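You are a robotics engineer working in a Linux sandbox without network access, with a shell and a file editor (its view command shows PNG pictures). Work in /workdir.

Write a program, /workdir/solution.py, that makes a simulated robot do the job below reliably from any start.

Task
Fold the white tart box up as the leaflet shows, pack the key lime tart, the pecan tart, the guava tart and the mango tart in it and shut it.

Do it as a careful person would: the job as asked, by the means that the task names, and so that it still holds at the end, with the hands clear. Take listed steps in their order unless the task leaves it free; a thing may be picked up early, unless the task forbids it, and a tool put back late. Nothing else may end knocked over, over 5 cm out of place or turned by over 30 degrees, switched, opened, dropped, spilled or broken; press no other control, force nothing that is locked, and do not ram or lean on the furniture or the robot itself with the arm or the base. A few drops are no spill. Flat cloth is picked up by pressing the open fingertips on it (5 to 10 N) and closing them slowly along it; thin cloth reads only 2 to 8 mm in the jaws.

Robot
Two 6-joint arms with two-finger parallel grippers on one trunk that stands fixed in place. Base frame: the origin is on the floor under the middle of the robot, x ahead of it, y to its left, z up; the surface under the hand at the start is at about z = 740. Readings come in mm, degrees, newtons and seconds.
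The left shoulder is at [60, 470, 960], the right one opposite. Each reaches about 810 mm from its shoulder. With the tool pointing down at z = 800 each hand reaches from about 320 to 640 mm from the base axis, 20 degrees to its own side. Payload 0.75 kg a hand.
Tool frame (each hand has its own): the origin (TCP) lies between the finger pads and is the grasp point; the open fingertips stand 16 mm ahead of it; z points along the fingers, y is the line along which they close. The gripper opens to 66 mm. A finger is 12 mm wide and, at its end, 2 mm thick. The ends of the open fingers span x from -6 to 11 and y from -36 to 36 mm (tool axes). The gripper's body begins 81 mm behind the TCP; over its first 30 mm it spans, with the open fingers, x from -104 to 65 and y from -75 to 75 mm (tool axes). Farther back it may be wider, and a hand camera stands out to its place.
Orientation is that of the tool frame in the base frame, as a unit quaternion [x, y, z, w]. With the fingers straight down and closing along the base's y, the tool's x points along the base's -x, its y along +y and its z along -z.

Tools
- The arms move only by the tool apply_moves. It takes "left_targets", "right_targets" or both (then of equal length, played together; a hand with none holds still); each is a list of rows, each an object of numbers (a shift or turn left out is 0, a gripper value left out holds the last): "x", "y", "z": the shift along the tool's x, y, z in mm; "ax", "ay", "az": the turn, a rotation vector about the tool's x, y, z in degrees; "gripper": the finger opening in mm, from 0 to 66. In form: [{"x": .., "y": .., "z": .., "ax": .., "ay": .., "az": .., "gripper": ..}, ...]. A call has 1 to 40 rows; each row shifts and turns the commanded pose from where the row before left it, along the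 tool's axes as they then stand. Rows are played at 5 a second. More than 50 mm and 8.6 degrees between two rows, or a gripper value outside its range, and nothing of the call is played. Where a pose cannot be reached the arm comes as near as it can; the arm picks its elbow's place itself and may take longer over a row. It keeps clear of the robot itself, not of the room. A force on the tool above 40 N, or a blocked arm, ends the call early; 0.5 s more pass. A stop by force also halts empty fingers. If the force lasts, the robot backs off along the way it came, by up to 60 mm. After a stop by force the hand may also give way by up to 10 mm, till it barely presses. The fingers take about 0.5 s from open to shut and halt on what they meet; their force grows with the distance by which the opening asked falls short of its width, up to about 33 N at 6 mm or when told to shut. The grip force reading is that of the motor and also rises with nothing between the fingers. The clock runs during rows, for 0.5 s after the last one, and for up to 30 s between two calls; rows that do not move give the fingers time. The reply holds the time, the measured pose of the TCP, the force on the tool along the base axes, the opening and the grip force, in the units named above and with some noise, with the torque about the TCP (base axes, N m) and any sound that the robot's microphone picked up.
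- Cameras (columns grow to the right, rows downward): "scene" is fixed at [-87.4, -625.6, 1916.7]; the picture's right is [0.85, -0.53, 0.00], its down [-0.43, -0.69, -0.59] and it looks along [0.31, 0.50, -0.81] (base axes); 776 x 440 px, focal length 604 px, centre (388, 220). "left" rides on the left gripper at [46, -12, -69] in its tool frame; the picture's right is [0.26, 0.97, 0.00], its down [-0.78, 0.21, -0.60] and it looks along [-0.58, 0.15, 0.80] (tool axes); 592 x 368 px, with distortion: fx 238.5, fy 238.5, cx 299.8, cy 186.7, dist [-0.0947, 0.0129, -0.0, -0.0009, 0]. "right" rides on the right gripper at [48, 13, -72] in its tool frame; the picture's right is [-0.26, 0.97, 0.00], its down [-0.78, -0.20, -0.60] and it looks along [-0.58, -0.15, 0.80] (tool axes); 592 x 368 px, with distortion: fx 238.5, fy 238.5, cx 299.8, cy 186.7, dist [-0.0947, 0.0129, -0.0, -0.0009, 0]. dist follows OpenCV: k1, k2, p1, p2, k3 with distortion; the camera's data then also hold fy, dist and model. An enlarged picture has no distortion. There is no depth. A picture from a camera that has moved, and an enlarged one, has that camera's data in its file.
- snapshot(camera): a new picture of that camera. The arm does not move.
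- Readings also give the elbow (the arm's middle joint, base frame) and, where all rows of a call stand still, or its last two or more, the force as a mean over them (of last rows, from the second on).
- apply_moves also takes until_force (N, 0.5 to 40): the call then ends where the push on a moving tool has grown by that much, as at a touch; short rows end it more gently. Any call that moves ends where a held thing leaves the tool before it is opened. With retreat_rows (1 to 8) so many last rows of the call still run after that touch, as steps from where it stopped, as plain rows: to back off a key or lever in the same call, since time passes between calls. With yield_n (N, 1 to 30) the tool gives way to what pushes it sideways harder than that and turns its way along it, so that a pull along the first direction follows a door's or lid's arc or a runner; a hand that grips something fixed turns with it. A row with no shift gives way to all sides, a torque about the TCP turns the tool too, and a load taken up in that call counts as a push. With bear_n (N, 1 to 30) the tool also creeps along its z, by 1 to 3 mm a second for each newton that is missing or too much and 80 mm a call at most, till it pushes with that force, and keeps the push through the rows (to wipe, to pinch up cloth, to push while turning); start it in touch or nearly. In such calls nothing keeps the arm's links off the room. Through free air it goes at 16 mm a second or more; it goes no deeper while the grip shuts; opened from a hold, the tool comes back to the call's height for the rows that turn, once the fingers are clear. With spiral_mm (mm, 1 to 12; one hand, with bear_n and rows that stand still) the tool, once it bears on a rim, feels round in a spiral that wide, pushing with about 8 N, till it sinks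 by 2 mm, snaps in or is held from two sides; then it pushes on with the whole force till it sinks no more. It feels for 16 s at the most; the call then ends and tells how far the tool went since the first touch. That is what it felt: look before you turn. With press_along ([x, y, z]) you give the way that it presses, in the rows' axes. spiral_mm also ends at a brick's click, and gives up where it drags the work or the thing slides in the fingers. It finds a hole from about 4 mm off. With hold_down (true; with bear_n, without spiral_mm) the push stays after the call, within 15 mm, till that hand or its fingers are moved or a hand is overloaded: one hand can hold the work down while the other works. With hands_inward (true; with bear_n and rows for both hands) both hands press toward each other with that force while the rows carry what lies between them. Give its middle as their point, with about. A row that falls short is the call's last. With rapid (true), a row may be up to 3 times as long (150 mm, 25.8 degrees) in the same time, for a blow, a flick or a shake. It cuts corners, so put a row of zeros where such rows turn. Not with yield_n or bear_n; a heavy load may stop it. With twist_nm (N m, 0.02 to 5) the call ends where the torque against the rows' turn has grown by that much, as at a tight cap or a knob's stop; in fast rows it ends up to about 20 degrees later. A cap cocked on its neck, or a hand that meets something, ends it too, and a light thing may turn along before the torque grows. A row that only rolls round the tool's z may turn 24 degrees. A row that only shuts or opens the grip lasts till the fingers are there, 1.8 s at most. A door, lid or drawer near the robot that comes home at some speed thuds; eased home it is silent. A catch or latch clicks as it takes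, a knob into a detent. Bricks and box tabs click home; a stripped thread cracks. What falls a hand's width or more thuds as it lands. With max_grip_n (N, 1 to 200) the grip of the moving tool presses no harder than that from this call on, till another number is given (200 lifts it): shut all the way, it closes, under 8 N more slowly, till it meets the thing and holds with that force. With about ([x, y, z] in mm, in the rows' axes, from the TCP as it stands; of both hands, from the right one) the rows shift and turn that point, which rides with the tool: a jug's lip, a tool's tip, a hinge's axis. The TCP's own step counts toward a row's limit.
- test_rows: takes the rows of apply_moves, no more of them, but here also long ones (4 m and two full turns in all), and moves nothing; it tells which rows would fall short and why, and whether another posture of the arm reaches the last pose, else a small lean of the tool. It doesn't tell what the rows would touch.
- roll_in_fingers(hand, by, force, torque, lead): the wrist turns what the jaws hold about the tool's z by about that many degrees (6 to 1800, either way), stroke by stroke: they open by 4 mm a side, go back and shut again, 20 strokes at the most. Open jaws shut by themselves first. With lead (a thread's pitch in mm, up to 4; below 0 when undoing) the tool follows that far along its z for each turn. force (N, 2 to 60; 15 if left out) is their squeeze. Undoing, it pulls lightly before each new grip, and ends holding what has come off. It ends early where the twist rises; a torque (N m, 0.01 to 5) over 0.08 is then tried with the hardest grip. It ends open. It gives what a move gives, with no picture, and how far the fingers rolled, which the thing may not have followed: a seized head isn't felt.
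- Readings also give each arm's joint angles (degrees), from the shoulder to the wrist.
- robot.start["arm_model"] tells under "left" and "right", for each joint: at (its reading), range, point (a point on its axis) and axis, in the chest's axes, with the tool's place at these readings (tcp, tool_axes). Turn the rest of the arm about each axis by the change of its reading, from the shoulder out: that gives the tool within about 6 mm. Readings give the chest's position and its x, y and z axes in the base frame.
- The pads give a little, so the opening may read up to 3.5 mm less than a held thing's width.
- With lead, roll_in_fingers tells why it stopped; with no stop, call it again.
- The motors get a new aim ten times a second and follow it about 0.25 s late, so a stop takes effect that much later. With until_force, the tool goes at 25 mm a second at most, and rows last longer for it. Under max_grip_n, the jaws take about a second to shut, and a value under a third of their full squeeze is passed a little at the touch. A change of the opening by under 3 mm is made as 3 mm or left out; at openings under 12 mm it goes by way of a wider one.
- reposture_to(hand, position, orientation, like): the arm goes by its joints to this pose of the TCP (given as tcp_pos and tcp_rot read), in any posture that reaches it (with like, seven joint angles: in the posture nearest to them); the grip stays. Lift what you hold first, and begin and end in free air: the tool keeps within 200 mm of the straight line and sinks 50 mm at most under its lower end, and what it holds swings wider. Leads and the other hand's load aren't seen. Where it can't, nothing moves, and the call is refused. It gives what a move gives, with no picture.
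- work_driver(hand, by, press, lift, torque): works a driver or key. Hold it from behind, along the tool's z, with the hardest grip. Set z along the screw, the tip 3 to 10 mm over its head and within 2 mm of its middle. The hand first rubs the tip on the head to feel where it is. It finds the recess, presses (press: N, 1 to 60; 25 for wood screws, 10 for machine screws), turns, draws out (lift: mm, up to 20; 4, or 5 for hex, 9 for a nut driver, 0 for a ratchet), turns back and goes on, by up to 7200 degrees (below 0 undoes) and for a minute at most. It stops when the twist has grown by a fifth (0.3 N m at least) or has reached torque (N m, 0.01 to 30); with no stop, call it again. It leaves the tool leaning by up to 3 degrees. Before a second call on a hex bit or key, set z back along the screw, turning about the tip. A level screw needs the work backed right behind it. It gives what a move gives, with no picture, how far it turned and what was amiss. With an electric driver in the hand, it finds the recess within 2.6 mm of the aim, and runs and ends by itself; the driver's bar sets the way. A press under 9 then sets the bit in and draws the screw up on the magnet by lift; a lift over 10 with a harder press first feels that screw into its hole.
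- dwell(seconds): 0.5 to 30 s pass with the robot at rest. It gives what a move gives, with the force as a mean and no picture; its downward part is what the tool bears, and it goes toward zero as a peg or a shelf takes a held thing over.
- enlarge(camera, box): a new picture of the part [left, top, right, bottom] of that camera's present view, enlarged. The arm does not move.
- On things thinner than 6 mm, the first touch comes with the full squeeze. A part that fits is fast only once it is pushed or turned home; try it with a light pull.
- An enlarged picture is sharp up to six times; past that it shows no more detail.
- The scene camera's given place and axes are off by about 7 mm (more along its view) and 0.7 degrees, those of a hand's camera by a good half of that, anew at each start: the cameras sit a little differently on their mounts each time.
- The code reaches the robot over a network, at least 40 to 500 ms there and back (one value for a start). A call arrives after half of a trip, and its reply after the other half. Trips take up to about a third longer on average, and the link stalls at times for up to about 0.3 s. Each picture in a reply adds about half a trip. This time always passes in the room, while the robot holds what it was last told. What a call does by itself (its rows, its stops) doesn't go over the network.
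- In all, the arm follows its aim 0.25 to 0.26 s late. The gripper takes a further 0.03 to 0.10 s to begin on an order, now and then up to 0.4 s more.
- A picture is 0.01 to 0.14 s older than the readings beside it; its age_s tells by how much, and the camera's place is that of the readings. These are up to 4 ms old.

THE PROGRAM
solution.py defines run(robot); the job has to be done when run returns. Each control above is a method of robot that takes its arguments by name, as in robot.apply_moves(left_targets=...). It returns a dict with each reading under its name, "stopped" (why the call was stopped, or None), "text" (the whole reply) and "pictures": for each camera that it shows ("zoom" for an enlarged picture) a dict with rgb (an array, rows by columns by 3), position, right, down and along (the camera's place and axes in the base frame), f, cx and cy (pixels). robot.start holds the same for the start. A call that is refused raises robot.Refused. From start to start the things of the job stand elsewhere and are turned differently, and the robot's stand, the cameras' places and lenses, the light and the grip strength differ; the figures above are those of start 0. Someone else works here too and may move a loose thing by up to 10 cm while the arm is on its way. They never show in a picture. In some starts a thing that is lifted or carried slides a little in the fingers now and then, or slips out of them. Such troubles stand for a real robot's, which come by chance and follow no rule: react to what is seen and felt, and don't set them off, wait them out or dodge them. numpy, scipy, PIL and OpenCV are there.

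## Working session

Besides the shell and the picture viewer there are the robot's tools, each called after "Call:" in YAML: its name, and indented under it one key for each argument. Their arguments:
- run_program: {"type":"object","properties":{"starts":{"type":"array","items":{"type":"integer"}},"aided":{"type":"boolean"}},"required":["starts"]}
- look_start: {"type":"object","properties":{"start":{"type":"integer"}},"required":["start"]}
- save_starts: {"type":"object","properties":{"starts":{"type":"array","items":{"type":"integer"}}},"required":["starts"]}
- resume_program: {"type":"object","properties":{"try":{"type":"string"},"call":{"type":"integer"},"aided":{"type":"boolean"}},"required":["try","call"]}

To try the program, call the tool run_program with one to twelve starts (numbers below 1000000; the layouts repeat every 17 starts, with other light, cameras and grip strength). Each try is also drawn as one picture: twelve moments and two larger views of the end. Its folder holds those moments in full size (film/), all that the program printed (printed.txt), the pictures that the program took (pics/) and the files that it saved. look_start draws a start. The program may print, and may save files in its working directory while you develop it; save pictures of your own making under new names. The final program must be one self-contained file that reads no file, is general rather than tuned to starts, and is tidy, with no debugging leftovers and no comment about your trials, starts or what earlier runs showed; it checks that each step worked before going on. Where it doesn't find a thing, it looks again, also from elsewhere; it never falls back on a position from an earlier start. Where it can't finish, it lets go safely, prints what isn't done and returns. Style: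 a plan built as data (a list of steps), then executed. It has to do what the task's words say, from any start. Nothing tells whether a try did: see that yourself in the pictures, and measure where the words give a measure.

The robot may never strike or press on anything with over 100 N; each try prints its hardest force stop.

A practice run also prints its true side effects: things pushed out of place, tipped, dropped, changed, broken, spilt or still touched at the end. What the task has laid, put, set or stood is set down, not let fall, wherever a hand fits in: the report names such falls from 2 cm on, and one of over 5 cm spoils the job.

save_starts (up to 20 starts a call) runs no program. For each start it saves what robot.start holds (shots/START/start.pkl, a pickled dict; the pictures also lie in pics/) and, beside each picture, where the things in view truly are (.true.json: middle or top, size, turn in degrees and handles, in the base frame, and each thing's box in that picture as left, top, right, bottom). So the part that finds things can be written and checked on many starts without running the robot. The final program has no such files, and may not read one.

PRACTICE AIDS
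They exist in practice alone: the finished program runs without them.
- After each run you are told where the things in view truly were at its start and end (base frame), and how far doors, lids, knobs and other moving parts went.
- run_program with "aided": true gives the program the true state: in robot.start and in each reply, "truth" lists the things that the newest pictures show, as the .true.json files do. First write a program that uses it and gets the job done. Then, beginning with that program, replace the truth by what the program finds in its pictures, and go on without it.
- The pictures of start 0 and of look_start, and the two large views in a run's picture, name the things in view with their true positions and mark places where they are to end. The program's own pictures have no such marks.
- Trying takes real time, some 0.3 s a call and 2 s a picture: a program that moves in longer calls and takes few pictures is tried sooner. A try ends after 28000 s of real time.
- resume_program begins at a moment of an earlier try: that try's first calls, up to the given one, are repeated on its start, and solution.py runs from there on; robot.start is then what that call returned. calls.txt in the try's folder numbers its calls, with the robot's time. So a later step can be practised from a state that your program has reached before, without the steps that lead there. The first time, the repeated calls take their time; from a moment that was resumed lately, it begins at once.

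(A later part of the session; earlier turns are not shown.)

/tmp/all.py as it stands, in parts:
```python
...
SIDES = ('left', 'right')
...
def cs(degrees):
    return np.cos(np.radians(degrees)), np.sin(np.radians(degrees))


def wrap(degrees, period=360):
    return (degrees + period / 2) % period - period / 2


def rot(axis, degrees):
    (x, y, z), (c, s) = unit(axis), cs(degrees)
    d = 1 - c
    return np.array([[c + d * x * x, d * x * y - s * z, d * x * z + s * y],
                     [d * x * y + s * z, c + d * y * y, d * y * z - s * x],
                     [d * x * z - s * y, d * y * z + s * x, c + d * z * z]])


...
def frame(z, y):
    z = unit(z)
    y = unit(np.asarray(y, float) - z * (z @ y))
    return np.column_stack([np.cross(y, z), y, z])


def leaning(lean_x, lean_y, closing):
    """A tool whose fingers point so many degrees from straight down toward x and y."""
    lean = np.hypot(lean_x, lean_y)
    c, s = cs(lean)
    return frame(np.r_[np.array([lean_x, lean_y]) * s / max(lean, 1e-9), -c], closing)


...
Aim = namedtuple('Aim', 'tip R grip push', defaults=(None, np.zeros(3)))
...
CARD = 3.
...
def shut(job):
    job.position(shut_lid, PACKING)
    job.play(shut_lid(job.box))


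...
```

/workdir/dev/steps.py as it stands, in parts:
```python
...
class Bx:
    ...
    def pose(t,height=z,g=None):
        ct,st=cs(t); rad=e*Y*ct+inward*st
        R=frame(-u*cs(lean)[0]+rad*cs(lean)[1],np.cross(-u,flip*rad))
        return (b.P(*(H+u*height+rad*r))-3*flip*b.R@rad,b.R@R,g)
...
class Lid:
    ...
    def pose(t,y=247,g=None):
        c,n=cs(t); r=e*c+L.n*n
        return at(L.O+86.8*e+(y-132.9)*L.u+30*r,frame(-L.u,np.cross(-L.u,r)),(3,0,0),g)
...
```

```bash
cd /workdir; awk 'length>120' src/*.py | wc -l; awk 'length>130 {print FILENAME":"FNR": "$0}' src/*.py; cat /tmp/sub.py; python3 -c "import black" ; python3 -c "import yapf"; python3 -c "import autopep8"
```

```text
88
src/a_kin.py:277:         for last, mass, centre in ((2, 0.8, points[1:3].mean(0)), (4, 0.9, points[2:4].mean(0)), (6, 1., points[3] + R[:, 2] * 80)):
src/a_kin.py:374:                 return self.after_stop(reply['stopped'], {side: path[played - 1:] for side, path in paths.items()}, free, carrying)
src/a_kin.py:387:         pressing = {side: [Aim(*arm.tip(), push=arm.push)] for side, arm in self.arms.items() if side not in rest and arm.push.any()}
src/b_vision.py:83:             self.maps[name, radius] = np.array([(cv2.GaussianBlur(m, (0, 0), 0.6 * radius) - 0.35) * self.open for m in maps], np.float16)
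src/b_vision.py:168:         panels['ear', s, -1] = (('side', s), (0, -80), -X, own((94.7, -138.7), (132, -138.7), (142, -119), (142, -80), (94.7, -80)))
src/b_vision.py:169:         panels['ear', s, 1] = (('side', s), (0, 76.4), X, own((94.7, 76.4), (142, 76.4), (142, 116.7), (132.3, 136.7), (94.7, 136.7)))
src/b_vision.py:170:         panels['wing', s] = ('lid', (s * 86.8, 0), -s * Y, own((86.8, 139.3), (97.7, 142.6), (104.5, 147.5), (114, 159), (122.3, 172),
src/b_vision.py:332:         return [((m.view.project(thing.place(now, m.chosen)[0], pose) - m.uv) * m.normals).sum(1) for m, pose in zip(matches, poses)]
src/b_vision.py:345:                 matches.append(Match(view, chosen[shown], *view.match(thing.feature, uv[shown], normals[shown], reach), normals[shown]))
src/c_scripts.py:60:         R = rot(np.cross(sideways, out), yaw) @ rot(np.cross(Z, out), scoop) @ rot(np.cross(Z, sideways), roll) @ frame(-Z, finger * out)
src/c_scripts.py:135:         move('right', [arc(angle) for angle in (85, 70, 55, 45)] + [finger(200, 60, 0, 0, 42), finger(200, 80, 0, 0, 42)], step=12)] + up
src/c_scripts.py:168:                    move('left', [up[0].aims['left'][0], touch((0, 30, 25), leaning(0, -28, Y)), touch((0, 70, 115), leaning(0, -28, Y))]),
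src/c_scripts.py:171:                    move('right', [pinch(18, 0, 0, 3)] * 3 + [pinch(12, 0, 0, 12), pinch(3, 0, 0, 12), pinch(3, 0, 0, 12)], step=3, squeeze=10),
src/c_scripts.py:179:             move('right', [upright(-79.5, z, 0, 0, 0, (0, -force)) for z, force in ((34, 8), (34, 8), (24, 12), (14, 12))], step=3),
src/c_scripts.py:180:             move('right', [upright(-79.5, 14, 0, 0)] * 2 + [upright(-79.5, 14, 0, 30)] * 3 + [upright(-79.5, 85, 0, 30)], free=True)]
src/c_scripts.py:211:             move('left', [arc(*v) for v in ((50, 189, 70), (65, 190, 65), (80, 191, 60), (90, 192, 55), (103, 192, 50))], step=10), Wait(4),
src/c_scripts.py:242:     return down + [Travel('left', aim(first, 185, 60)), Look('left'), move('left', [aim(first)], free=True), Grip('left', 0, 4, 200),
src/c_scripts.py:261:                    move('left', [aim(66, 27, lifted=10), aim(66, 33)], step=10, squeeze=200), move('left', squeeze, spin=3, step=4),
src/c_scripts.py:275:     return down + [Travel('left', aim(back, first, 90, 66)), Look('left'), move('left', bend[:1], free=True), Grip('left', 0, 4, 200),
src/c_scripts.py:302:         (60, 12, 87, 70), (75, 14, 88, 65), (90, 18, 90, 55), (90, 30, 92, 50), (90, 42, 94, 45), (90, 54, 95, 42), (90, 65, 96, 40))]
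src/c_scripts.py:307:                        Aim(np.array([0, -140, 135]), leaning(0, 35, Y), 50), on_flap(25, 57, 50, 25, out=22, force=0)], free=True),
src/c_scripts.py:321:         start = [Travel('left', backstop(125, 90)), Travel('right', on_flap(ajar + 5, flap, 45, 30, out=30, force=0)), Look('right'),
src/c_scripts.py:322:                  move('left', [backstop(100, 42)], free=True), move('right', [on_flap(ajar, flap, 40, 30, out=8, force=0)], free=True)]
src/c_scripts.py:326:         both([backstop(85, 42)], [on_lid(6, 50, 5), on_lid(5, 66, 0)], step=5), move('right', [on_lid(0, 66, 0)], step=4), Wait(4),
src/d_work.py:48:             return (np.maximum(ample - self.margins(usual + np.array(change) / (1, 1, 3)), 0) ** 3).sum() + 0.04 * np.dot(change, change)
src/d_work.py:254:         options = [script(np.array([x, y, CARD]), closing) for x in (0, -45, 45) for y in (35, 170, -40) for closing in (Y, -Y, X, -X)]
src/e_plan.py:174:         far = next(far for far in itertools.count(0, 10) if gap(BOX.solids(posed(spot(job.box) + far * ahead, job.box)), tin_solids(home)) > 12)
src/e_plan.py:343:     return fold('fold an ear in', lambda box: fold_ear(box, s, end), EARS, {('ear', s, end): (78, 88, 108)}, loose=[('ear', s, end)])
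src/e_plan.py:386:         fold('press the front wall home', lambda box: press_rim(-78, (8, 14, 18)), PACKING, {'front': square}, lambda box: {'rim': 90, 'inner': 90}),
src/e_plan.py:391:         *[Step(f'pack the {name} tart', functools.partial(pack, k=k), functools.partial(packed, k=k)) for k, name in enumerate(FLAVOURS)],
def sub(p,*pairs):
    s=open(p).read()
    for a,b in pairs:
        assert s.count(a)==1,(p,a,s.count(a))
        s=s.replace(a,b)
    open(p,'w').write(s)Traceback (most recent call last):
  File "<string>", line 1, in <module>
    import black
ModuleNotFoundError: No module named 'black'
Traceback (most recent call last):
  File "<string>", line 1, in <module>
    import yapf
ModuleNotFoundError: No module named 'yapf'
Traceback (most recent call last):
  File "<string>", line 1, in <module>
    import autopep8
ModuleNotFoundError: No module named 'autopep8'
```

```bash
cd /workdir; rm -rf /tmp/src_ctx12; cp -r src /tmp/src_ctx12; cat > src/c_scripts.py <<'E'


# ---------------------------------------------------------------- scripts, in the box's axes (z from the table)

Travel = namedtuple('Travel', 'side aim')  # through free air, round everything
Look = namedtuple('Look', 'side')  # is the box still where it was?
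Move = namedtuple('Move', 'aims options')
Grip = namedtuple('Grip', 'side width rows squeeze', defaults=(4, None))
Wait = namedtuple('Wait', 'seconds')

MIDDLE = (3, 0, 0)  # of the shut fingertips, in the tool's axes


def move(side, aims, **options):
    return Move({side: aims}, options)


def both(left, right, **options):
    return Move({'left': left, 'right': right}, options)


def touch(point, R, where=MIDDLE, grip=None, push=(0, 0, 0)):
    """The aim that puts a place on the fingertips at a point."""
    return Aim(np.array(point, float) - R @ where, R, grip, np.array(push, float))


def carried(aim, R, origin):
    return Aim(R @ aim.tip + origin, R @ aim.R, aim.grip, R @ aim.push)


def aims_of(script):
    """Each (side, aim) of a script, with the opening that the fingers then have."""
    widths, out = dict.fromkeys(SIDES, 66), []
    for part in script:
        if isinstance(part, Grip):
            widths[part.side] = part.width
        for side, aims in ({part.side: [part.aim]} if isinstance(part, Travel) else getattr(part, 'aims', {})).items():
            for aim in aims:
                widths[side] = widths[side] if aim.grip is None else aim.grip
                out.append((side, aim._replace(grip=widths[side])))
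    return out


def hold(side, point, R, force, width=0, above=65, where=None):
    """Fingertips that keep the card from sliding: the script that sets them down and the one that lifts them."""
    if where is None:
        where = min([(-3, 0, 0), (9, 0, 0)], key=lambda corner: (R @ corner)[2]) if width else MIDDLE

    def at(height, push=0):
        return touch(point + height * Z, R, where, width, -push * Z)
    down = [Travel(side, at(above)),
            Look(side),
            move(side, [at(11)], free=True),
            move(side, [at(0), at(0, force)], step=5)]
    return down, [move(side, [at(0), at(above)], free=True)]


def one_finger(out, sideways, finger, along):
    """Aims for one open fingertip at a flat edge: so far out, so high, and rolled, yawed and leaning like a scoop."""
    corners = np.array([(-3, 33 * finger, 0), (9, 33 * finger, 0.)])

    def aim(far, high, roll, yaw, scoop, push=(0, 0)):
        R = (rot(np.cross(sideways, out), yaw) @ rot(np.cross(Z, out), scoop) @ rot(np.cross(Z, sideways), roll)
             @ frame(-Z, finger * out))
        c = corners @ R.T
        tip = out * (far - (c @ out).min()) + sideways * (along - (c @ sideways).mean()) + Z * (high - c[:, 2].min())
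        return Aim(tip, R, 66, out * push[0] + Z * push[1])
    return aim


def get_under(side, finger, edge):
    """Presses a fingertip against a flat edge and rocks it, so that the edge climbs on to it."""
    land = [finger(edge + 8, 0, -2, 10, 5), finger(edge + 8, 0, -2, 10, 5, (0, -3))]
    press = [finger(edge, 0, -2, 10, 5, (-force, -3)) for force in (0, 4, 8, 11)]
    rock = [finger(edge - far, 0, 25, yaw, scoop, (-11, -3))
            for far, yaw, scoop in ((0, 10, 5), (0.5, 2, 8), (0.5, -3, 12), (0.5, -6, 16))]
    return [Travel(side, finger(edge + 10, 70, -2, 10, 5)),
            Look(side),
            move(side, [finger(edge + 10, 10, -2, 10, 5)], free=True),
            move(side, land + press, step=3),
            move(side, rock, spin=3)]


def raise_side(box, s):
    """The right hand holds the base; the left gets under a side and bends it well past upright, for it springs back."""
    ahead = 1 if abs(wrap(box['yaw'])) < 90 else -1
    far = s * ahead > 0
    finger = one_finger(s * X, s * Y, s * ahead, 45 if far else -45)
    down, up = hold('right', np.array([-20 * s, -30 * ahead, CARD]), leaning(0, 35 * ahead, -ahead * X), 20, 66, 75)

    def arc(angle, force=4):
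        along, across, steep = np.array(cs(angle)), np.array(cs(angle - 90)), np.array(cs(74))
        overlap = np.interp(angle, (10, 40, 74), (6, 7, 13))
        x, z = (SIDE_X, CARD / 2) + CARD / 2 * across + 52.8 * along - overlap * (steep if angle < 74 else along)
        roll = 25 if far else np.interp(angle, (40, 110), (25, -15))
        return finger(x, max(z, 0), roll, -6, 16, -force * (across if angle > 74 else np.array(cs(-16))))
    leave = [finger(x, z, 25 if far else -5, -6, 16) for x, z in ((100, 42), (112, 50), (115, 80))]
    return [*down,
            *get_under('left', finger, 144.2),
            move('left', [arc(10, 8), arc(15, 7), arc(20, 6), arc(30, 5)], step=3),
            move('left', [arc(angle) for angle in range(40, 141, 10)] + [arc(150, 6), arc(160, 12)], step=6),
            Wait(5),
            move('left', [arc(angle, 1) for angle in (140, 130, 120, 110)] + leave, step=8),
            *up]


def fold_ear(box, s, end):
    """The right hand holds the blank down; the left pinches an ear and twists it well past square."""
    c, n = cs(np.clip(box['side', s], 80, 90))
    up, inward = np.array([s * c, 0, n]), np.array([-s * n, 0, c])
    hinge = np.array([s * SIDE_X, 76.4 if end > 0 else -80, CARD / 2])
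    lean, first = 12 if (s, end) == (1, -1) else 0, box['ear', s, end] + 10
    held = np.array([60 if (s, end) == (-1, -1) else -35, -175, CARD])
    down, lift = hold('right', held, leaning(0, 35, Y), 10, above=40)

    def aim(angle, height=33, grip=None):
        along = end * Y * cs(angle)[0] + inward * cs(angle)[1]
        R = frame(along * cs(lean)[1] - up * cs(lean)[0], np.cross(s * along, up))
        return Aim(hinge + up * height + along * (43 - 3 * s), R, grip)
    return [*down,
            Travel('left', aim(first, 85, 56)),
            Look('left'),
            move('left', [aim(first)], free=True),
            Grip('left', 0, squeeze=15),
            move('left', [aim(angle) for angle in np.linspace(first, 153, 28)], spin=7),
            Wait(4),
            move('left', [aim(angle) for angle in np.linspace(153, 90, 11)], spin=7),
            Grip('left', 20, 3),
            move('left', [aim(90, 85)], free=True),
            *lift]


def upright(y, z, lean, width, finger=0, push=(0, 0)):
    """An aim in the box's middle plane, closing along it; finger 1 is the one nearer the lid."""
    return touch((0, y, z), leaning(0, lean, Y), (3, finger * width / 2, 0), width, (0, *push))


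def pin_base():
    return hold('left', np.array([0, 25, CARD + 1]), leaning(0, -28, Y), 22, above=80)


def raise_front():
    """The left hand holds the base; the right gets under the end of the front and stands it up."""
    finger, (down, up) = one_finger(-Y, X, -1, 0), pin_base()

    def arc(angle):
        c, n = cs(angle)
        return finger(-FRONT_Y + 80 * c + 2 * n, 80 * n, 0, 0, 42)
    leave = [finger(200, z, 0, 0, 42) for z in (60, 80)]
    return [*down,
            *get_under('right', finger, 192.7),
            move('right', [finger(191, 0, 25, -6, 28, (-4, -2)), finger(188, 0, 20, -6, 40, (-2, -1))], spin=3),
            move('right', [finger(178, 1, 10, 0, 42), finger(168, 8, 0, 0, 42)], step=4),
            move('right', [arc(angle) for angle in range(15, 96, 10)], step=8),
            Wait(2),
            move('right', [arc(angle) for angle in (85, 70, 55, 45)] + leave, step=12),
            *up]


LATCH_PULL = 70  # how far the box is drawn along while its inner wall is tucked in


def roll_front(box):
    """One finger rolls the inner wall over the other, which backs the front wall; then both squeeze them together."""
    down, up = pin_base()

    def arc(angle):
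        c, n = cs(angle)
        return upright(FRONT_Y - 88 * c - 2 * n, 88 * n, 42, 66, 1)

    def over(angle):
        c, n = cs(angle)
        y, z = FRONT_Y + 6.9 * min(angle / 110, 1) + 36 * n - 2 * c, 54.5 + 36 * c + 2 * n
        lean = np.interp(angle, (0, 45, 90, 120, 150), (42, 35, 30, 20, 12))
        width = min(66, (y - np.interp(angle, (45, 90), (-105, -86))) / cs(lean)[0])
        return upright(y, z, lean, width, 1, (4 * max(c, 0.5), -3 * n))

    def pinch(z, lean, width, force=0):
        return upright(-80 - LATCH_PULL, z, lean, width, 0, (0, -force))
    if box['rim'] + box['inner'] < 50:
        start = [upright(-178, 78, 42, 66, 1), upright(-165, 62, 42, 66, 1)]
        rise, first = [arc(angle) for angle in (50, 60, 70, 80)] + [over(0)], 15
    else:
        start = [over(75)._replace(tip=over(75).tip + shift) for shift in ((0, -70, 45), (0, -50, 0))]
        rise, first = [over(75)], 90
    make_way = [up[0].aims['left'][0]] + [touch((0, y, z), leaning(0, -28, Y)) for y, z in ((30, 25), (70, 115))]
    tuck = [upright(y - pull * LATCH_PULL, z, lean, width, 1, (0, -3)) for y, z, lean, width, pull in
            ((-53, 21, 10, 33, 0), (-56, 17, 6, 30, 1 / 3), (-57, 15, 0, 30, 2 / 3), (-57, 15, -10, 35, 1))]
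    return [*down,
            Travel('right', start[0]),
            move('right', start[1:], free=True),
            move('right', rise, step=8),
            move('right', [over(angle) for angle in [*range(first, 91, 15), *range(100, 141, 10)]], step=5, spin=3),
            move('left', make_way),
            move('right', tuck, step=8, spin=3, squeeze=200),
            move('right', [pinch(18, -10, 0, 3)] * 6 + [pinch(18, 0, 0, 3)], spin=3),
            move('right', [pinch(18, 0, 0, 3)] * 3 + [pinch(z, 0, 0, 12) for z in (12, 3, 3)], step=3, squeeze=10),
            move('right', [pinch(5, 0, 0)] + [pinch(5, 0, 30)] * 3 + [pinch(85, 0, 30)], free=True)]


def click_tabs():
    """A light pinch slides down the double wall and takes the tabs into their slots."""
    def at(z, width, force=0):
        return upright(-79.5, z, 0, width, 0, (0, -force))
    return [Travel('right', at(85, 36)),
            Look('right'),
            move('right', [at(34, 36)], free=True),
            Grip('right', 0, 6, 10),
            move('right', [at(34, 0, 8), at(34, 0, 8), at(24, 0, 12), at(14, 0, 12)], step=3),
            move('right', [at(14, 0)] * 2 + [at(14, 30)] * 3 + [at(85, 30)], free=True)]


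def press_rim():
    """Both fingertips press on the top of the front wall."""
    def at(z, force=0):
        return touch((0, -78, z), leaning(0, 0, -X), grip=66, push=-force * Z)
    return [Travel('right', at(105)),
            Look('right'),
            move('right', [at(80)], free=True),
            move('right', [at(57)], step=4),
            move('right', [at(57, force) for force in (8, 8, 14, 14, 18, 18)]),
            Wait(2),
            move('right', [at(57), at(90)], step=8, free=True)]


def raise_back():
    """The right hand tips the box by its front wall; the left gets under the lid and pushes it up past upright."""
    pivot, pinch = np.array([0, FRONT_Y - CARD / 2, 0]), upright(-80, 32, 0, 0)

    def tipped(tilt, force):
        Q = rot(X, tilt)
        return Aim(pivot + Q @ (pinch.tip - pivot), Q @ pinch.R, None, -force * Z)

    def arc(angle, radius, lean, tilt=0):
        c, n = cs(angle)
        point = np.array([0, BACK_Y + radius * c + 4 * n, CARD / 2 + radius * n - 4 * c])
        return touch(pivot + rot(X, tilt) @ (point - pivot), leaning(0, -lean, Y), grip=0)
    shares = np.linspace(0, 1, 16)[1:]
    rise = [arc(*pose) for pose in ((50, 189, 70), (65, 190, 65), (80, 191, 60), (90, 192, 55), (103, 192, 50))]
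    leave = [arc(*pose) for pose in ((80, 191, 60), (65, 195, 65), (50, 200, 70), (40, 210, 70), (36, 280, 70))]
    return [Travel('left', arc(-9, 290, 80, 30)),
            Travel('right', upright(-80, 85, 0, 40)),
            Look('right'),
            move('right', [upright(-80, 32, 0, 40)], free=True),
            Grip('right', 0, 5, 200),
            move('right', [tipped(0, 8)] + [tipped(tilt, 3) for tilt in (0, 10, 20, 30)], spin=3),
            move('left', [arc(-9, 265, 80, 30), arc(-7, 182, 80, 30)], free=True),
            both([arc(40 * k - 5, 182 + 6 * k, 80 - 5 * k, 30 * (1 - k)) for k in shares],
                 [tipped(30 * (1 - k), 3 + 7 * k) for k in shares], step=40, spin=8),
            move('left', rise, step=10),
            Wait(4),
            move('left', leave, step=15),
            move('right', [pinch]),
            Grip('right', 40),
            move('right', [upright(-80, 85, 0, 40)], free=True)]


def chain(angles, far, out=0):
    """With back wall, lid and flap at these angles: a point so far along the last and out from it, and its slope."""
    point, slope = np.array([BACK_Y, CARD / 2]), 0
    for angle, length in zip(angles, (WALL, LID)[:len(angles) - 1] + (far,)):
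        slope += angle
        point = point + length * np.array(cs(slope))
    return np.r_[0, point + out * np.array(cs(slope - 90))], slope


def lid_axes(box, ahead=0):
    """The middle of the lid's hinge, the way along the lid and the way its inside faces."""
    hinge, slope = chain((box['back'] + ahead, box['lid']), 0)
    return hinge, np.r_[0, cs(slope)], np.r_[0, cs(slope + 90)]


def hold_floor(y):
    return hold('right', np.array([0, y, CARD]), leaning(0, 20, -X), 20, 66, 80)


def twist_wing(box, s):
    """The left hand pinches a wing from the lid's end and twists it in."""
    (hinge, along, inside), (down, up), first = lid_axes(box), hold_floor(25), box['wing', s]

    def aim(angle, far=114, grip=None):
        out = s * X * cs(angle)[0] + inside * cs(angle)[1]
        return touch(hinge + WING_X * s * X + far * along + 30 * out, frame(-along, np.cross(out, along)), grip=grip)
    return [*down,
            Travel('left', aim(first, 185, 60)),
            Look('left'),
            move('left', [aim(first)], free=True),
            Grip('left', 0, 4, 200),
            move('left', [aim(angle) for angle in np.linspace(first, 108, 19)], spin=7),
            Wait(2),
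            move('left', [aim(angle) for angle in np.linspace(108, 70, 8)], spin=7),
            Grip('left', 24, 3),
            move('left', [aim(70, 215)], free=True),
            *up]


def crease_wing(box, s):
    """One finger lifts the lid against its spring; the other, outside the wing, squeezes the wing almost flat on it."""
    down, up = hold_floor(25)

    def aim(width, angle, inset=27, far=113, back=0, push=0, lifted=21):
        (hinge, along, inside), (c, n) = lid_axes(box, lifted), cs(angle)
        across, inward = s * X * c + inside * n, inside * c - s * X * n
        R = frame(inward * cs(20)[1] - along * cs(20)[0], np.cross(s * inward, along))
        point = hinge + (WING_X - inset) * s * X - CARD / 2 * inside + far * along + across * width / 2 - back * inward
        return touch(point, R, (9 if s > 0 else -3, 0, 0), width, -push * s * X)
    squeeze = [aim(58, 39, push=1), aim(49, 48, push=2), aim(42, 59, push=3), aim(35, 70, push=3),
               aim(27, 78, 31, push=3)]
    return [*down,
            Travel('left', aim(66, 27, far=215, back=70, lifted=10)),
            Look('left'),
            move('left', [aim(66, 27, back=70, lifted=10)], free=True),
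            move('left', [aim(66, 27, lifted=10), aim(66, 33)], step=10, squeeze=200),
            move('left', squeeze, spin=3, step=4),
            Grip('left', 13, 25),
            Grip('left', 60),
            move('left', [aim(66, 60, 20, lifted=12), aim(66, 60, 20, 215, lifted=12)], spin=7, free=True),
            *up]


def bend_flap(box):
    """The left hand pinches the flap and bends it only just past square: what springs back later holds the lid shut."""
    back, first, (down, up) = box['back'], box['flap'], hold_floor(0)

    def aim(wall, angle, far=27, grip=None):
        point, slope = chain((wall, box['lid'], angle), far)
        return touch(point, frame(np.r_[0, cs(slope + 180)], np.r_[0, cs(slope - 90)]), grip=grip)
    bend = [aim(back + (30 - back) * k, first + (98 - first) * k) for k in np.linspace(0, 1, 16)]
    ease = [aim(30 + (back - 30) * k, 98 - 43 * k) for k in np.linspace(0, 1, 8)]
    return [*down,
            Travel('left', aim(back, first, 90, 66)),
            Look('left'),
            move('left', bend[:1], free=True),
            Grip('left', 0, 4, 200),
            move('left', bend, spin=7),
            Wait(2),
            move('left', ease, spin=7),
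            Grip('left', 50),
            move('left', [aim(back, 55, 90)], free=True),
            *up]


def backstop(y, z, force=0):
    """Shut fingertips behind the back wall."""
    return touch((0, y, z), leaning(0, -45, Y), grip=0, push=-force * Y)


def on_flap(ajar, angle, width, lean, far=26, out=2, force=4):
    """The outer finger on the flap; the other then lies over the lid."""
    return touch(chain((89, 91 - ajar, angle), far, out)[0], leaning(0, lean, Y), (3, -width / 2, 0), width, force * Y)


def on_lid(ajar, width, lean, out=2):
    return touch(chain((89, 91 - ajar), 128, out)[0], leaning(0, lean, Y), (3, width / 2, 0), width)


def swing_lid(box):
    """A right finger holds the front wall while the left hand swings the lid over; then the right takes the flap."""
    down = hold('right', np.array([0, -68, 54]), leaning(0, 55, Y), 15, above=42, where=(3, -2, 0))[0]
    back, lid, rim = box['back'], box['lid'], down[-1].aims['right'][0]

    def behind(wall, angle, far, lean):
        return touch(chain((wall, angle), far, 4)[0], leaning(0, -lean, Y), grip=0)
    swing = [behind(max(back, wall), max(lid, angle), far, lean) for wall, angle, far, lean in (
        (back, lid + 3, 85, 75), (60, 12, 87, 70), (75, 14, 88, 65), (90, 18, 90, 55),
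        (90, 30, 92, 50), (90, 42, 94, 45), (90, 54, 95, 42), (90, 65, 96, 40))]
    round_flap = [rim, Aim(np.array([0, -78, 63]), rim.R), Aim(np.array([0, -140, 75]), rim.R),
                  Aim(np.array([0, -140, 135]), leaning(0, 35, Y), 50), on_flap(25, 57, 50, 25, out=22, force=0)]
    return [*down,
            Travel('left', behind(back - 12, lid, 240, 75)),
            move('left', [behind(back - 12, lid, 85, 75)], free=True),
            move('left', swing, step=10),
            Wait(3),
            move('right', round_flap, free=True),
            move('right', [on_flap(25, 57, 50, 25, force=0), on_flap(23, 66, 45, 25, force=0)], step=4),
            move('left', [Aim(swing[-1].tip + 25 * Z, swing[-1].R), backstop(115, 100), backstop(100, 42)], free=True)]


def shut_lid(box):
    """The left hand backs the box; the right bends the flap in and guides it down behind the front wall."""
    ajar = 180 - box['back'] - box['lid']
    guide = [(23, 80, 41, 27), (23, 92, 38, 29), (23, 103, 35, 31), (21, 110, 35, 32),
             (17, 110, 35, 34), (13, 107, 35, 35), (10, 104, 35, 25, 19), (7, 100, 35, 15, 12)]
    if ajar > 30:
        start = swing_lid(box)
    else:
        ajar, flap = max(ajar, 10), box['flap']
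        start = [Travel('left', backstop(125, 90)),
                 Travel('right', on_flap(ajar + 5, flap, 45, 30, out=30, force=0)),
                 Look('right'),
                 move('left', [backstop(100, 42)], free=True),
                 move('right', [on_flap(ajar, flap, 40, 30, out=8, force=0)], free=True)]
        guide = [(ajar, 105, 35, 33)] + [pose for pose in guide[3:] if pose[0] <= ajar]
    return [*start,
            move('left', [backstop(85, 42)], step=5),
            both([backstop(85, 42, 3)], [on_flap(*pose) for pose in guide], step=4),
            both([backstop(85, 42)], [on_lid(6, 50, 5), on_lid(5, 66, 0)], step=5),
            move('right', [on_lid(0, 66, 0)], step=4),
            Wait(4),
            both([backstop(130, 50)], [on_lid(0, 66, 0, 40)], step=8, free=True),
            both([backstop(300, 110)], [Aim(np.array([0, -150, 170]), leaning(0, 0, Y))], free=True)]


def grasp_side(box, s, closing):
    """The left hand's pinch on a standing side, near the card's centre of weight: (above it, on it)."""
    c, n = cs(np.clip(box['side', s] + 2, 80, 90))
    up, foot = np.array([s * c, 0, n]), np.array([s * SIDE_X, 30, CARD / 2])
    return [Aim(foot + up * height, frame(-up, closing * X), grip) for height, grip in ((90, 50), (32, None))]


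def push_box(far):
    """Both fingertips push the shut box along, low on its front wall."""
    def at(y, z):
        return touch((0, y, z), leaning(0, 30, -X), grip=66)
    return [Travel('right', at(-108, 75)),
            Look('right'),
            move('right', [at(-102, 20)], free=True),
            move('right', [at(far - 88, 20), at(far - 105, 22)], step=8),
            move('right', [at(far - 125, 80)], free=True)]
E
awk 'length>120 {print FILENAME":"FNR": "$0}' src/*.py
```

```text
src/a_kin.py:182:     wrist = np.degrees([np.arctan2(M[1, 0], -M[2, 0]), np.arccos(np.clip(M[0, 0], -1, 1)), np.arctan2(M[0, 1], M[0, 2])])
src/a_kin.py:197:     for z0, z1, x0, x1, thick in ((6, 16, -5, 10, 6), (-10, 6, -8, 13, 13), (-30, -10, -12, 16, 21), (-81, -30, -20, 22, 38)):
src/a_kin.py:211:         self.errors = np.zeros(17)  # joint offsets, shift of the arm, shift and turn of the camera on its mount, tilt of the arm
src/a_kin.py:222:         self.p_read, self.R_read = np.array(reply[s + '_tcp_pos'], float), Rotation.from_quat(reply[s + '_tcp_rot']).as_matrix()
src/a_kin.py:223:         self.q_read = self.finer(np.array(reply[s + '_joint angles'], float)[[0, 1, 3, 4, 5, 6]], self.p_read, self.R_read)
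src/a_kin.py:251:         return inverse(self.side, (aim.tip - TIP * aim.R[:, 2] - shift) @ tilt, tilt.T @ aim.R, near + offsets) - offsets
src/a_kin.py:277:         for last, mass, centre in ((2, 0.8, points[1:3].mean(0)), (4, 0.9, points[2:4].mean(0)), (6, 1., points[3] + R[:, 2] * 80)):
src/a_kin.py:288:             n = max(1, int(np.ceil(max(np.linalg.norm(shift) / step, np.linalg.norm(v) / spin, np.linalg.norm(more) / 4) - 1e-6)))
src/a_kin.py:289:             out += [Aim(tip + shift * k / n, R @ turn(v * k / n), aim.grip, push + more * k / n) for k in range(1, n + 1)]
src/a_kin.py:308:         """After a move through free air, shares each joint's miss between its command and its friction (a Kalman step)."""
src/a_kin.py:374:                 return self.after_stop(reply['stopped'], {side: path[played - 1:] for side, path in paths.items()}, free, carrying)
src/a_kin.py:376:                 shortfall[side] += np.array(re.findall(r'short by ([\d.]+) mm and ([\d.]+)', line) or [(8, 0)], float).max(0)
src/a_kin.py:387:         pressing = {side: [Aim(*arm.tip(), push=arm.push)] for side, arm in self.arms.items() if side not in rest and arm.push.any()}
src/b_vision.py:32:         self.open = 1 - cv2.resize(cv2.dilate(hidden, np.ones((3, 3))), (width, height), interpolation=cv2.INTER_NEAREST)
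src/b_vision.py:74:         """For each direction and pixel: how much it speaks for an edge there, within a radius, where the feature ends."""
src/b_vision.py:82:             maps = [cv2.dilate(strength * (np.abs(wrap(heading - k * 360 / DIRECTIONS)) < 24), disc) for k in range(DIRECTIONS)]
src/b_vision.py:83:             self.maps[name, radius] = np.array([(cv2.GaussianBlur(m, (0, 0), 0.6 * radius) - 0.35) * self.open for m in maps], np.float16)
src/b_vision.py:153:     """name: (parent, a point on the crease, its axis, outline), in the flat blank's axes: x across, y toward the lid."""
src/b_vision.py:167:         panels['side', s] = ('base', (s * 91.4, 0), -s * Y, own((91.4, -80.2), (144.2, -80.2), (144.2, 76.6), (91.4, 76.6)))
src/b_vision.py:168:         panels['ear', s, -1] = (('side', s), (0, -80), -X, own((94.7, -138.7), (132, -138.7), (142, -119), (142, -80), (94.7, -80)))
src/b_vision.py:169:         panels['ear', s, 1] = (('side', s), (0, 76.4), X, own((94.7, 76.4), (142, 76.4), (142, 116.7), (132.3, 136.7), (94.7, 136.7)))
src/b_vision.py:170:         panels['wing', s] = ('lid', (s * 86.8, 0), -s * Y, own((86.8, 139.3), (97.7, 142.6), (104.5, 147.5), (114, 159), (122.3, 172),
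src/b_vision.py:242:         over_table = (points[:, 0] > TABLE_EDGE[0]) & (rays[:, 1] * (view.p[2] - TABLE) < (view.p[1] - TABLE_END) * rays[:, 2])
src/b_vision.py:257: CREASE_RANGES = {'side': (0, 104), 'ear': (-60, 100), 'front': (0, 100), 'back': (0, 92), 'wing': (0, 112), 'flap': (0, 72)}
src/b_vision.py:299:     """The angles to try for a crease. The front wall's rim and inner wall curl alike, and the lid swings with the back wall."""
src/b_vision.py:313:         return sum(view.score('card', 3, *BOX.place(trial, some[BOX.among(some, panels)])) for view, some in zip(views, chosen))
src/b_vision.py:332:         return [((m.view.project(thing.place(now, m.chosen)[0], pose) - m.uv) * m.normals).sum(1) for m, pose in zip(matches, poses)]
src/b_vision.py:345:                 matches.append(Match(view, chosen[shown], *view.match(thing.feature, uv[shown], normals[shown], reach), normals[shown]))
src/b_vision.py:361:     """The edges of the flat blank against the table, in a view whose pose is only roughly known; None if too few are found."""
src/b_vision.py:389:         on_rim = np.linalg.norm(uv - match.uv, axis=1) < 2.2 * view.f[0] / np.linalg.norm(view.p - placed(fit.state)[1]) + 0.7
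src/b_vision.py:434:     edges = [[(m.view, BOX.place({'x': 0, 'y': 0, 'yaw': 0}, m.chosen[m.found])[0] - TABLE * Z, m.uv[m.found], m.normals[m.found])
src/d_work.py:38:         return np.array([*reach.values(), turning, pose[0] - self.nearest, PLATE.distance(hands) - 6, TRUNK.distance(card)]
src/d_work.py:48:             return (np.maximum(ample - self.margins(usual + np.array(change) / (1, 1, 3)), 0) ** 3).sum() + 0.04 * np.dot(change, change)
src/d_work.py:49:         ways, change = np.array(list(itertools.product((0, -1, 1), (0, -1, 1), (0, -1, 1) if turning else (0,)))), (0, 0, 0)
src/d_work.py:104:                 count = int(np.ceil(max(np.abs(b - a).max() / 6.5, np.linalg.norm(arm.tip(b)[0] - arm.tip(a)[0]) / 36) - 1e-6))
src/d_work.py:147:         """Fits the box near its last known state; if the given creases aren't plainly as thought, tries all their angles."""
src/d_work.py:165:         An ear, wing or flap stands out plainly unless it is folded in, so one that shows nowhere is where it is thought to be."""
src/d_work.py:175:                 unseen = [crease for crease in (*creases, *also) if not shown(fit, crease, 0.5 if crease in WALLS else 0.33)]
src/d_work.py:200:                 self.go({side: [carried(aim, R, origin) for aim in some] for side, some in part.aims.items()}, **part.options)
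src/d_work.py:252:             return down + [move('left', [end._replace(push=end.push + 4 * way)], step=8), move('left', [Aim(end.tip, end.R)]),
src/d_work.py:254:         options = [script(np.array([x, y, CARD]), closing) for x in (0, -45, 45) for y in (35, 170, -40) for closing in (Y, -Y, X, -X)]
src/e_plan.py:10:     for camera, eye in (('scene', None), ('left', (330, 250, 1160)), ('right', (330, -100, 1140)), ('left', (330, 60, 1140))):
src/e_plan.py:13:         fit = refine(thing, [view], state, {'x': 10, 'y': 10, 'yaw': 4}, (3, 0.5) if eye is None else (8, 3), (12, 8, 5, 3, 2))
src/e_plan.py:20:     job.leaflet = first_sight(job, LEAFLET, {**MIDDLE_OF_TABLE, 'x': 620.}, (180, 360), range(-45, 46, 3), (650, 200, 860))
src/e_plan.py:29:     """Poses that show a camera much of the blank's outline, as unlike each other and the earlier ones as they can be."""
src/e_plan.py:97:     fit = refine(LEAFLET, views, search(LEAFLET, views, job.leaflet, (60, 60), 5, range(-8, 9, 2)), {'x': 8, 'y': 8, 'yaw': 3})
src/e_plan.py:140:             return carried(touch(84 * out + height * Z, leaning(0, 0, closing), grip=26, push=-push * Z), *placed(state))
src/e_plan.py:174:         far = next(far for far in itertools.count(0, 10) if gap(BOX.solids(posed(spot(job.box) + far * ahead, job.box)), tin_solids(home)) > 12)
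src/e_plan.py:196:     """The tart of a flavour, and those round it. All four go in, so if none seems to have that flavour, another will do."""
src/e_plan.py:200:         found += [(tart, [other for other in tarts if other is not tart]) for tart in tarts if not lies_at(job, tart, filled)]
src/e_plan.py:240:     """Closes the fingers gently on a tart, after two closer looks on the way down. Returns it, and the hold by its height."""
src/e_plan.py:263:     return [tart_grip(before, 30), tart_grip(before, 66), tart_grip(point, 66), tart_grip(point, 28), tart_grip(point, 0)]
src/e_plan.py:343:     return fold('fold an ear in', lambda box: fold_ear(box, s, end), EARS, {('ear', s, end): (78, 88, 108)}, loose=[('ear', s, end)])
src/e_plan.py:374:     """far: the side of the blank that lies away from the robot. If that is its left, the blank has to be turned round."""
src/e_plan.py:386:         fold('press the front wall home', lambda box: press_rim(-78, (8, 14, 18)), PACKING, {'front': square}, lambda box: {'rim': 90, 'inner': 90}),
src/e_plan.py:388:         *[fold('fold a wing in', functools.partial(twist_wing, s=s), PACKING, {('wing', s): (42, 60, 110)}) for s in (1, -1)],
src/e_plan.py:389:         *[fold('crease a wing', functools.partial(crease_wing, s=s), PACKING, {('wing', s): (86, 94, 125)}) for s in (1, -1)],
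src/e_plan.py:391:         *[Step(f'pack the {name} tart', functools.partial(pack, k=k), functools.partial(packed, k=k)) for k, name in enumerate(FLAVOURS)],
```

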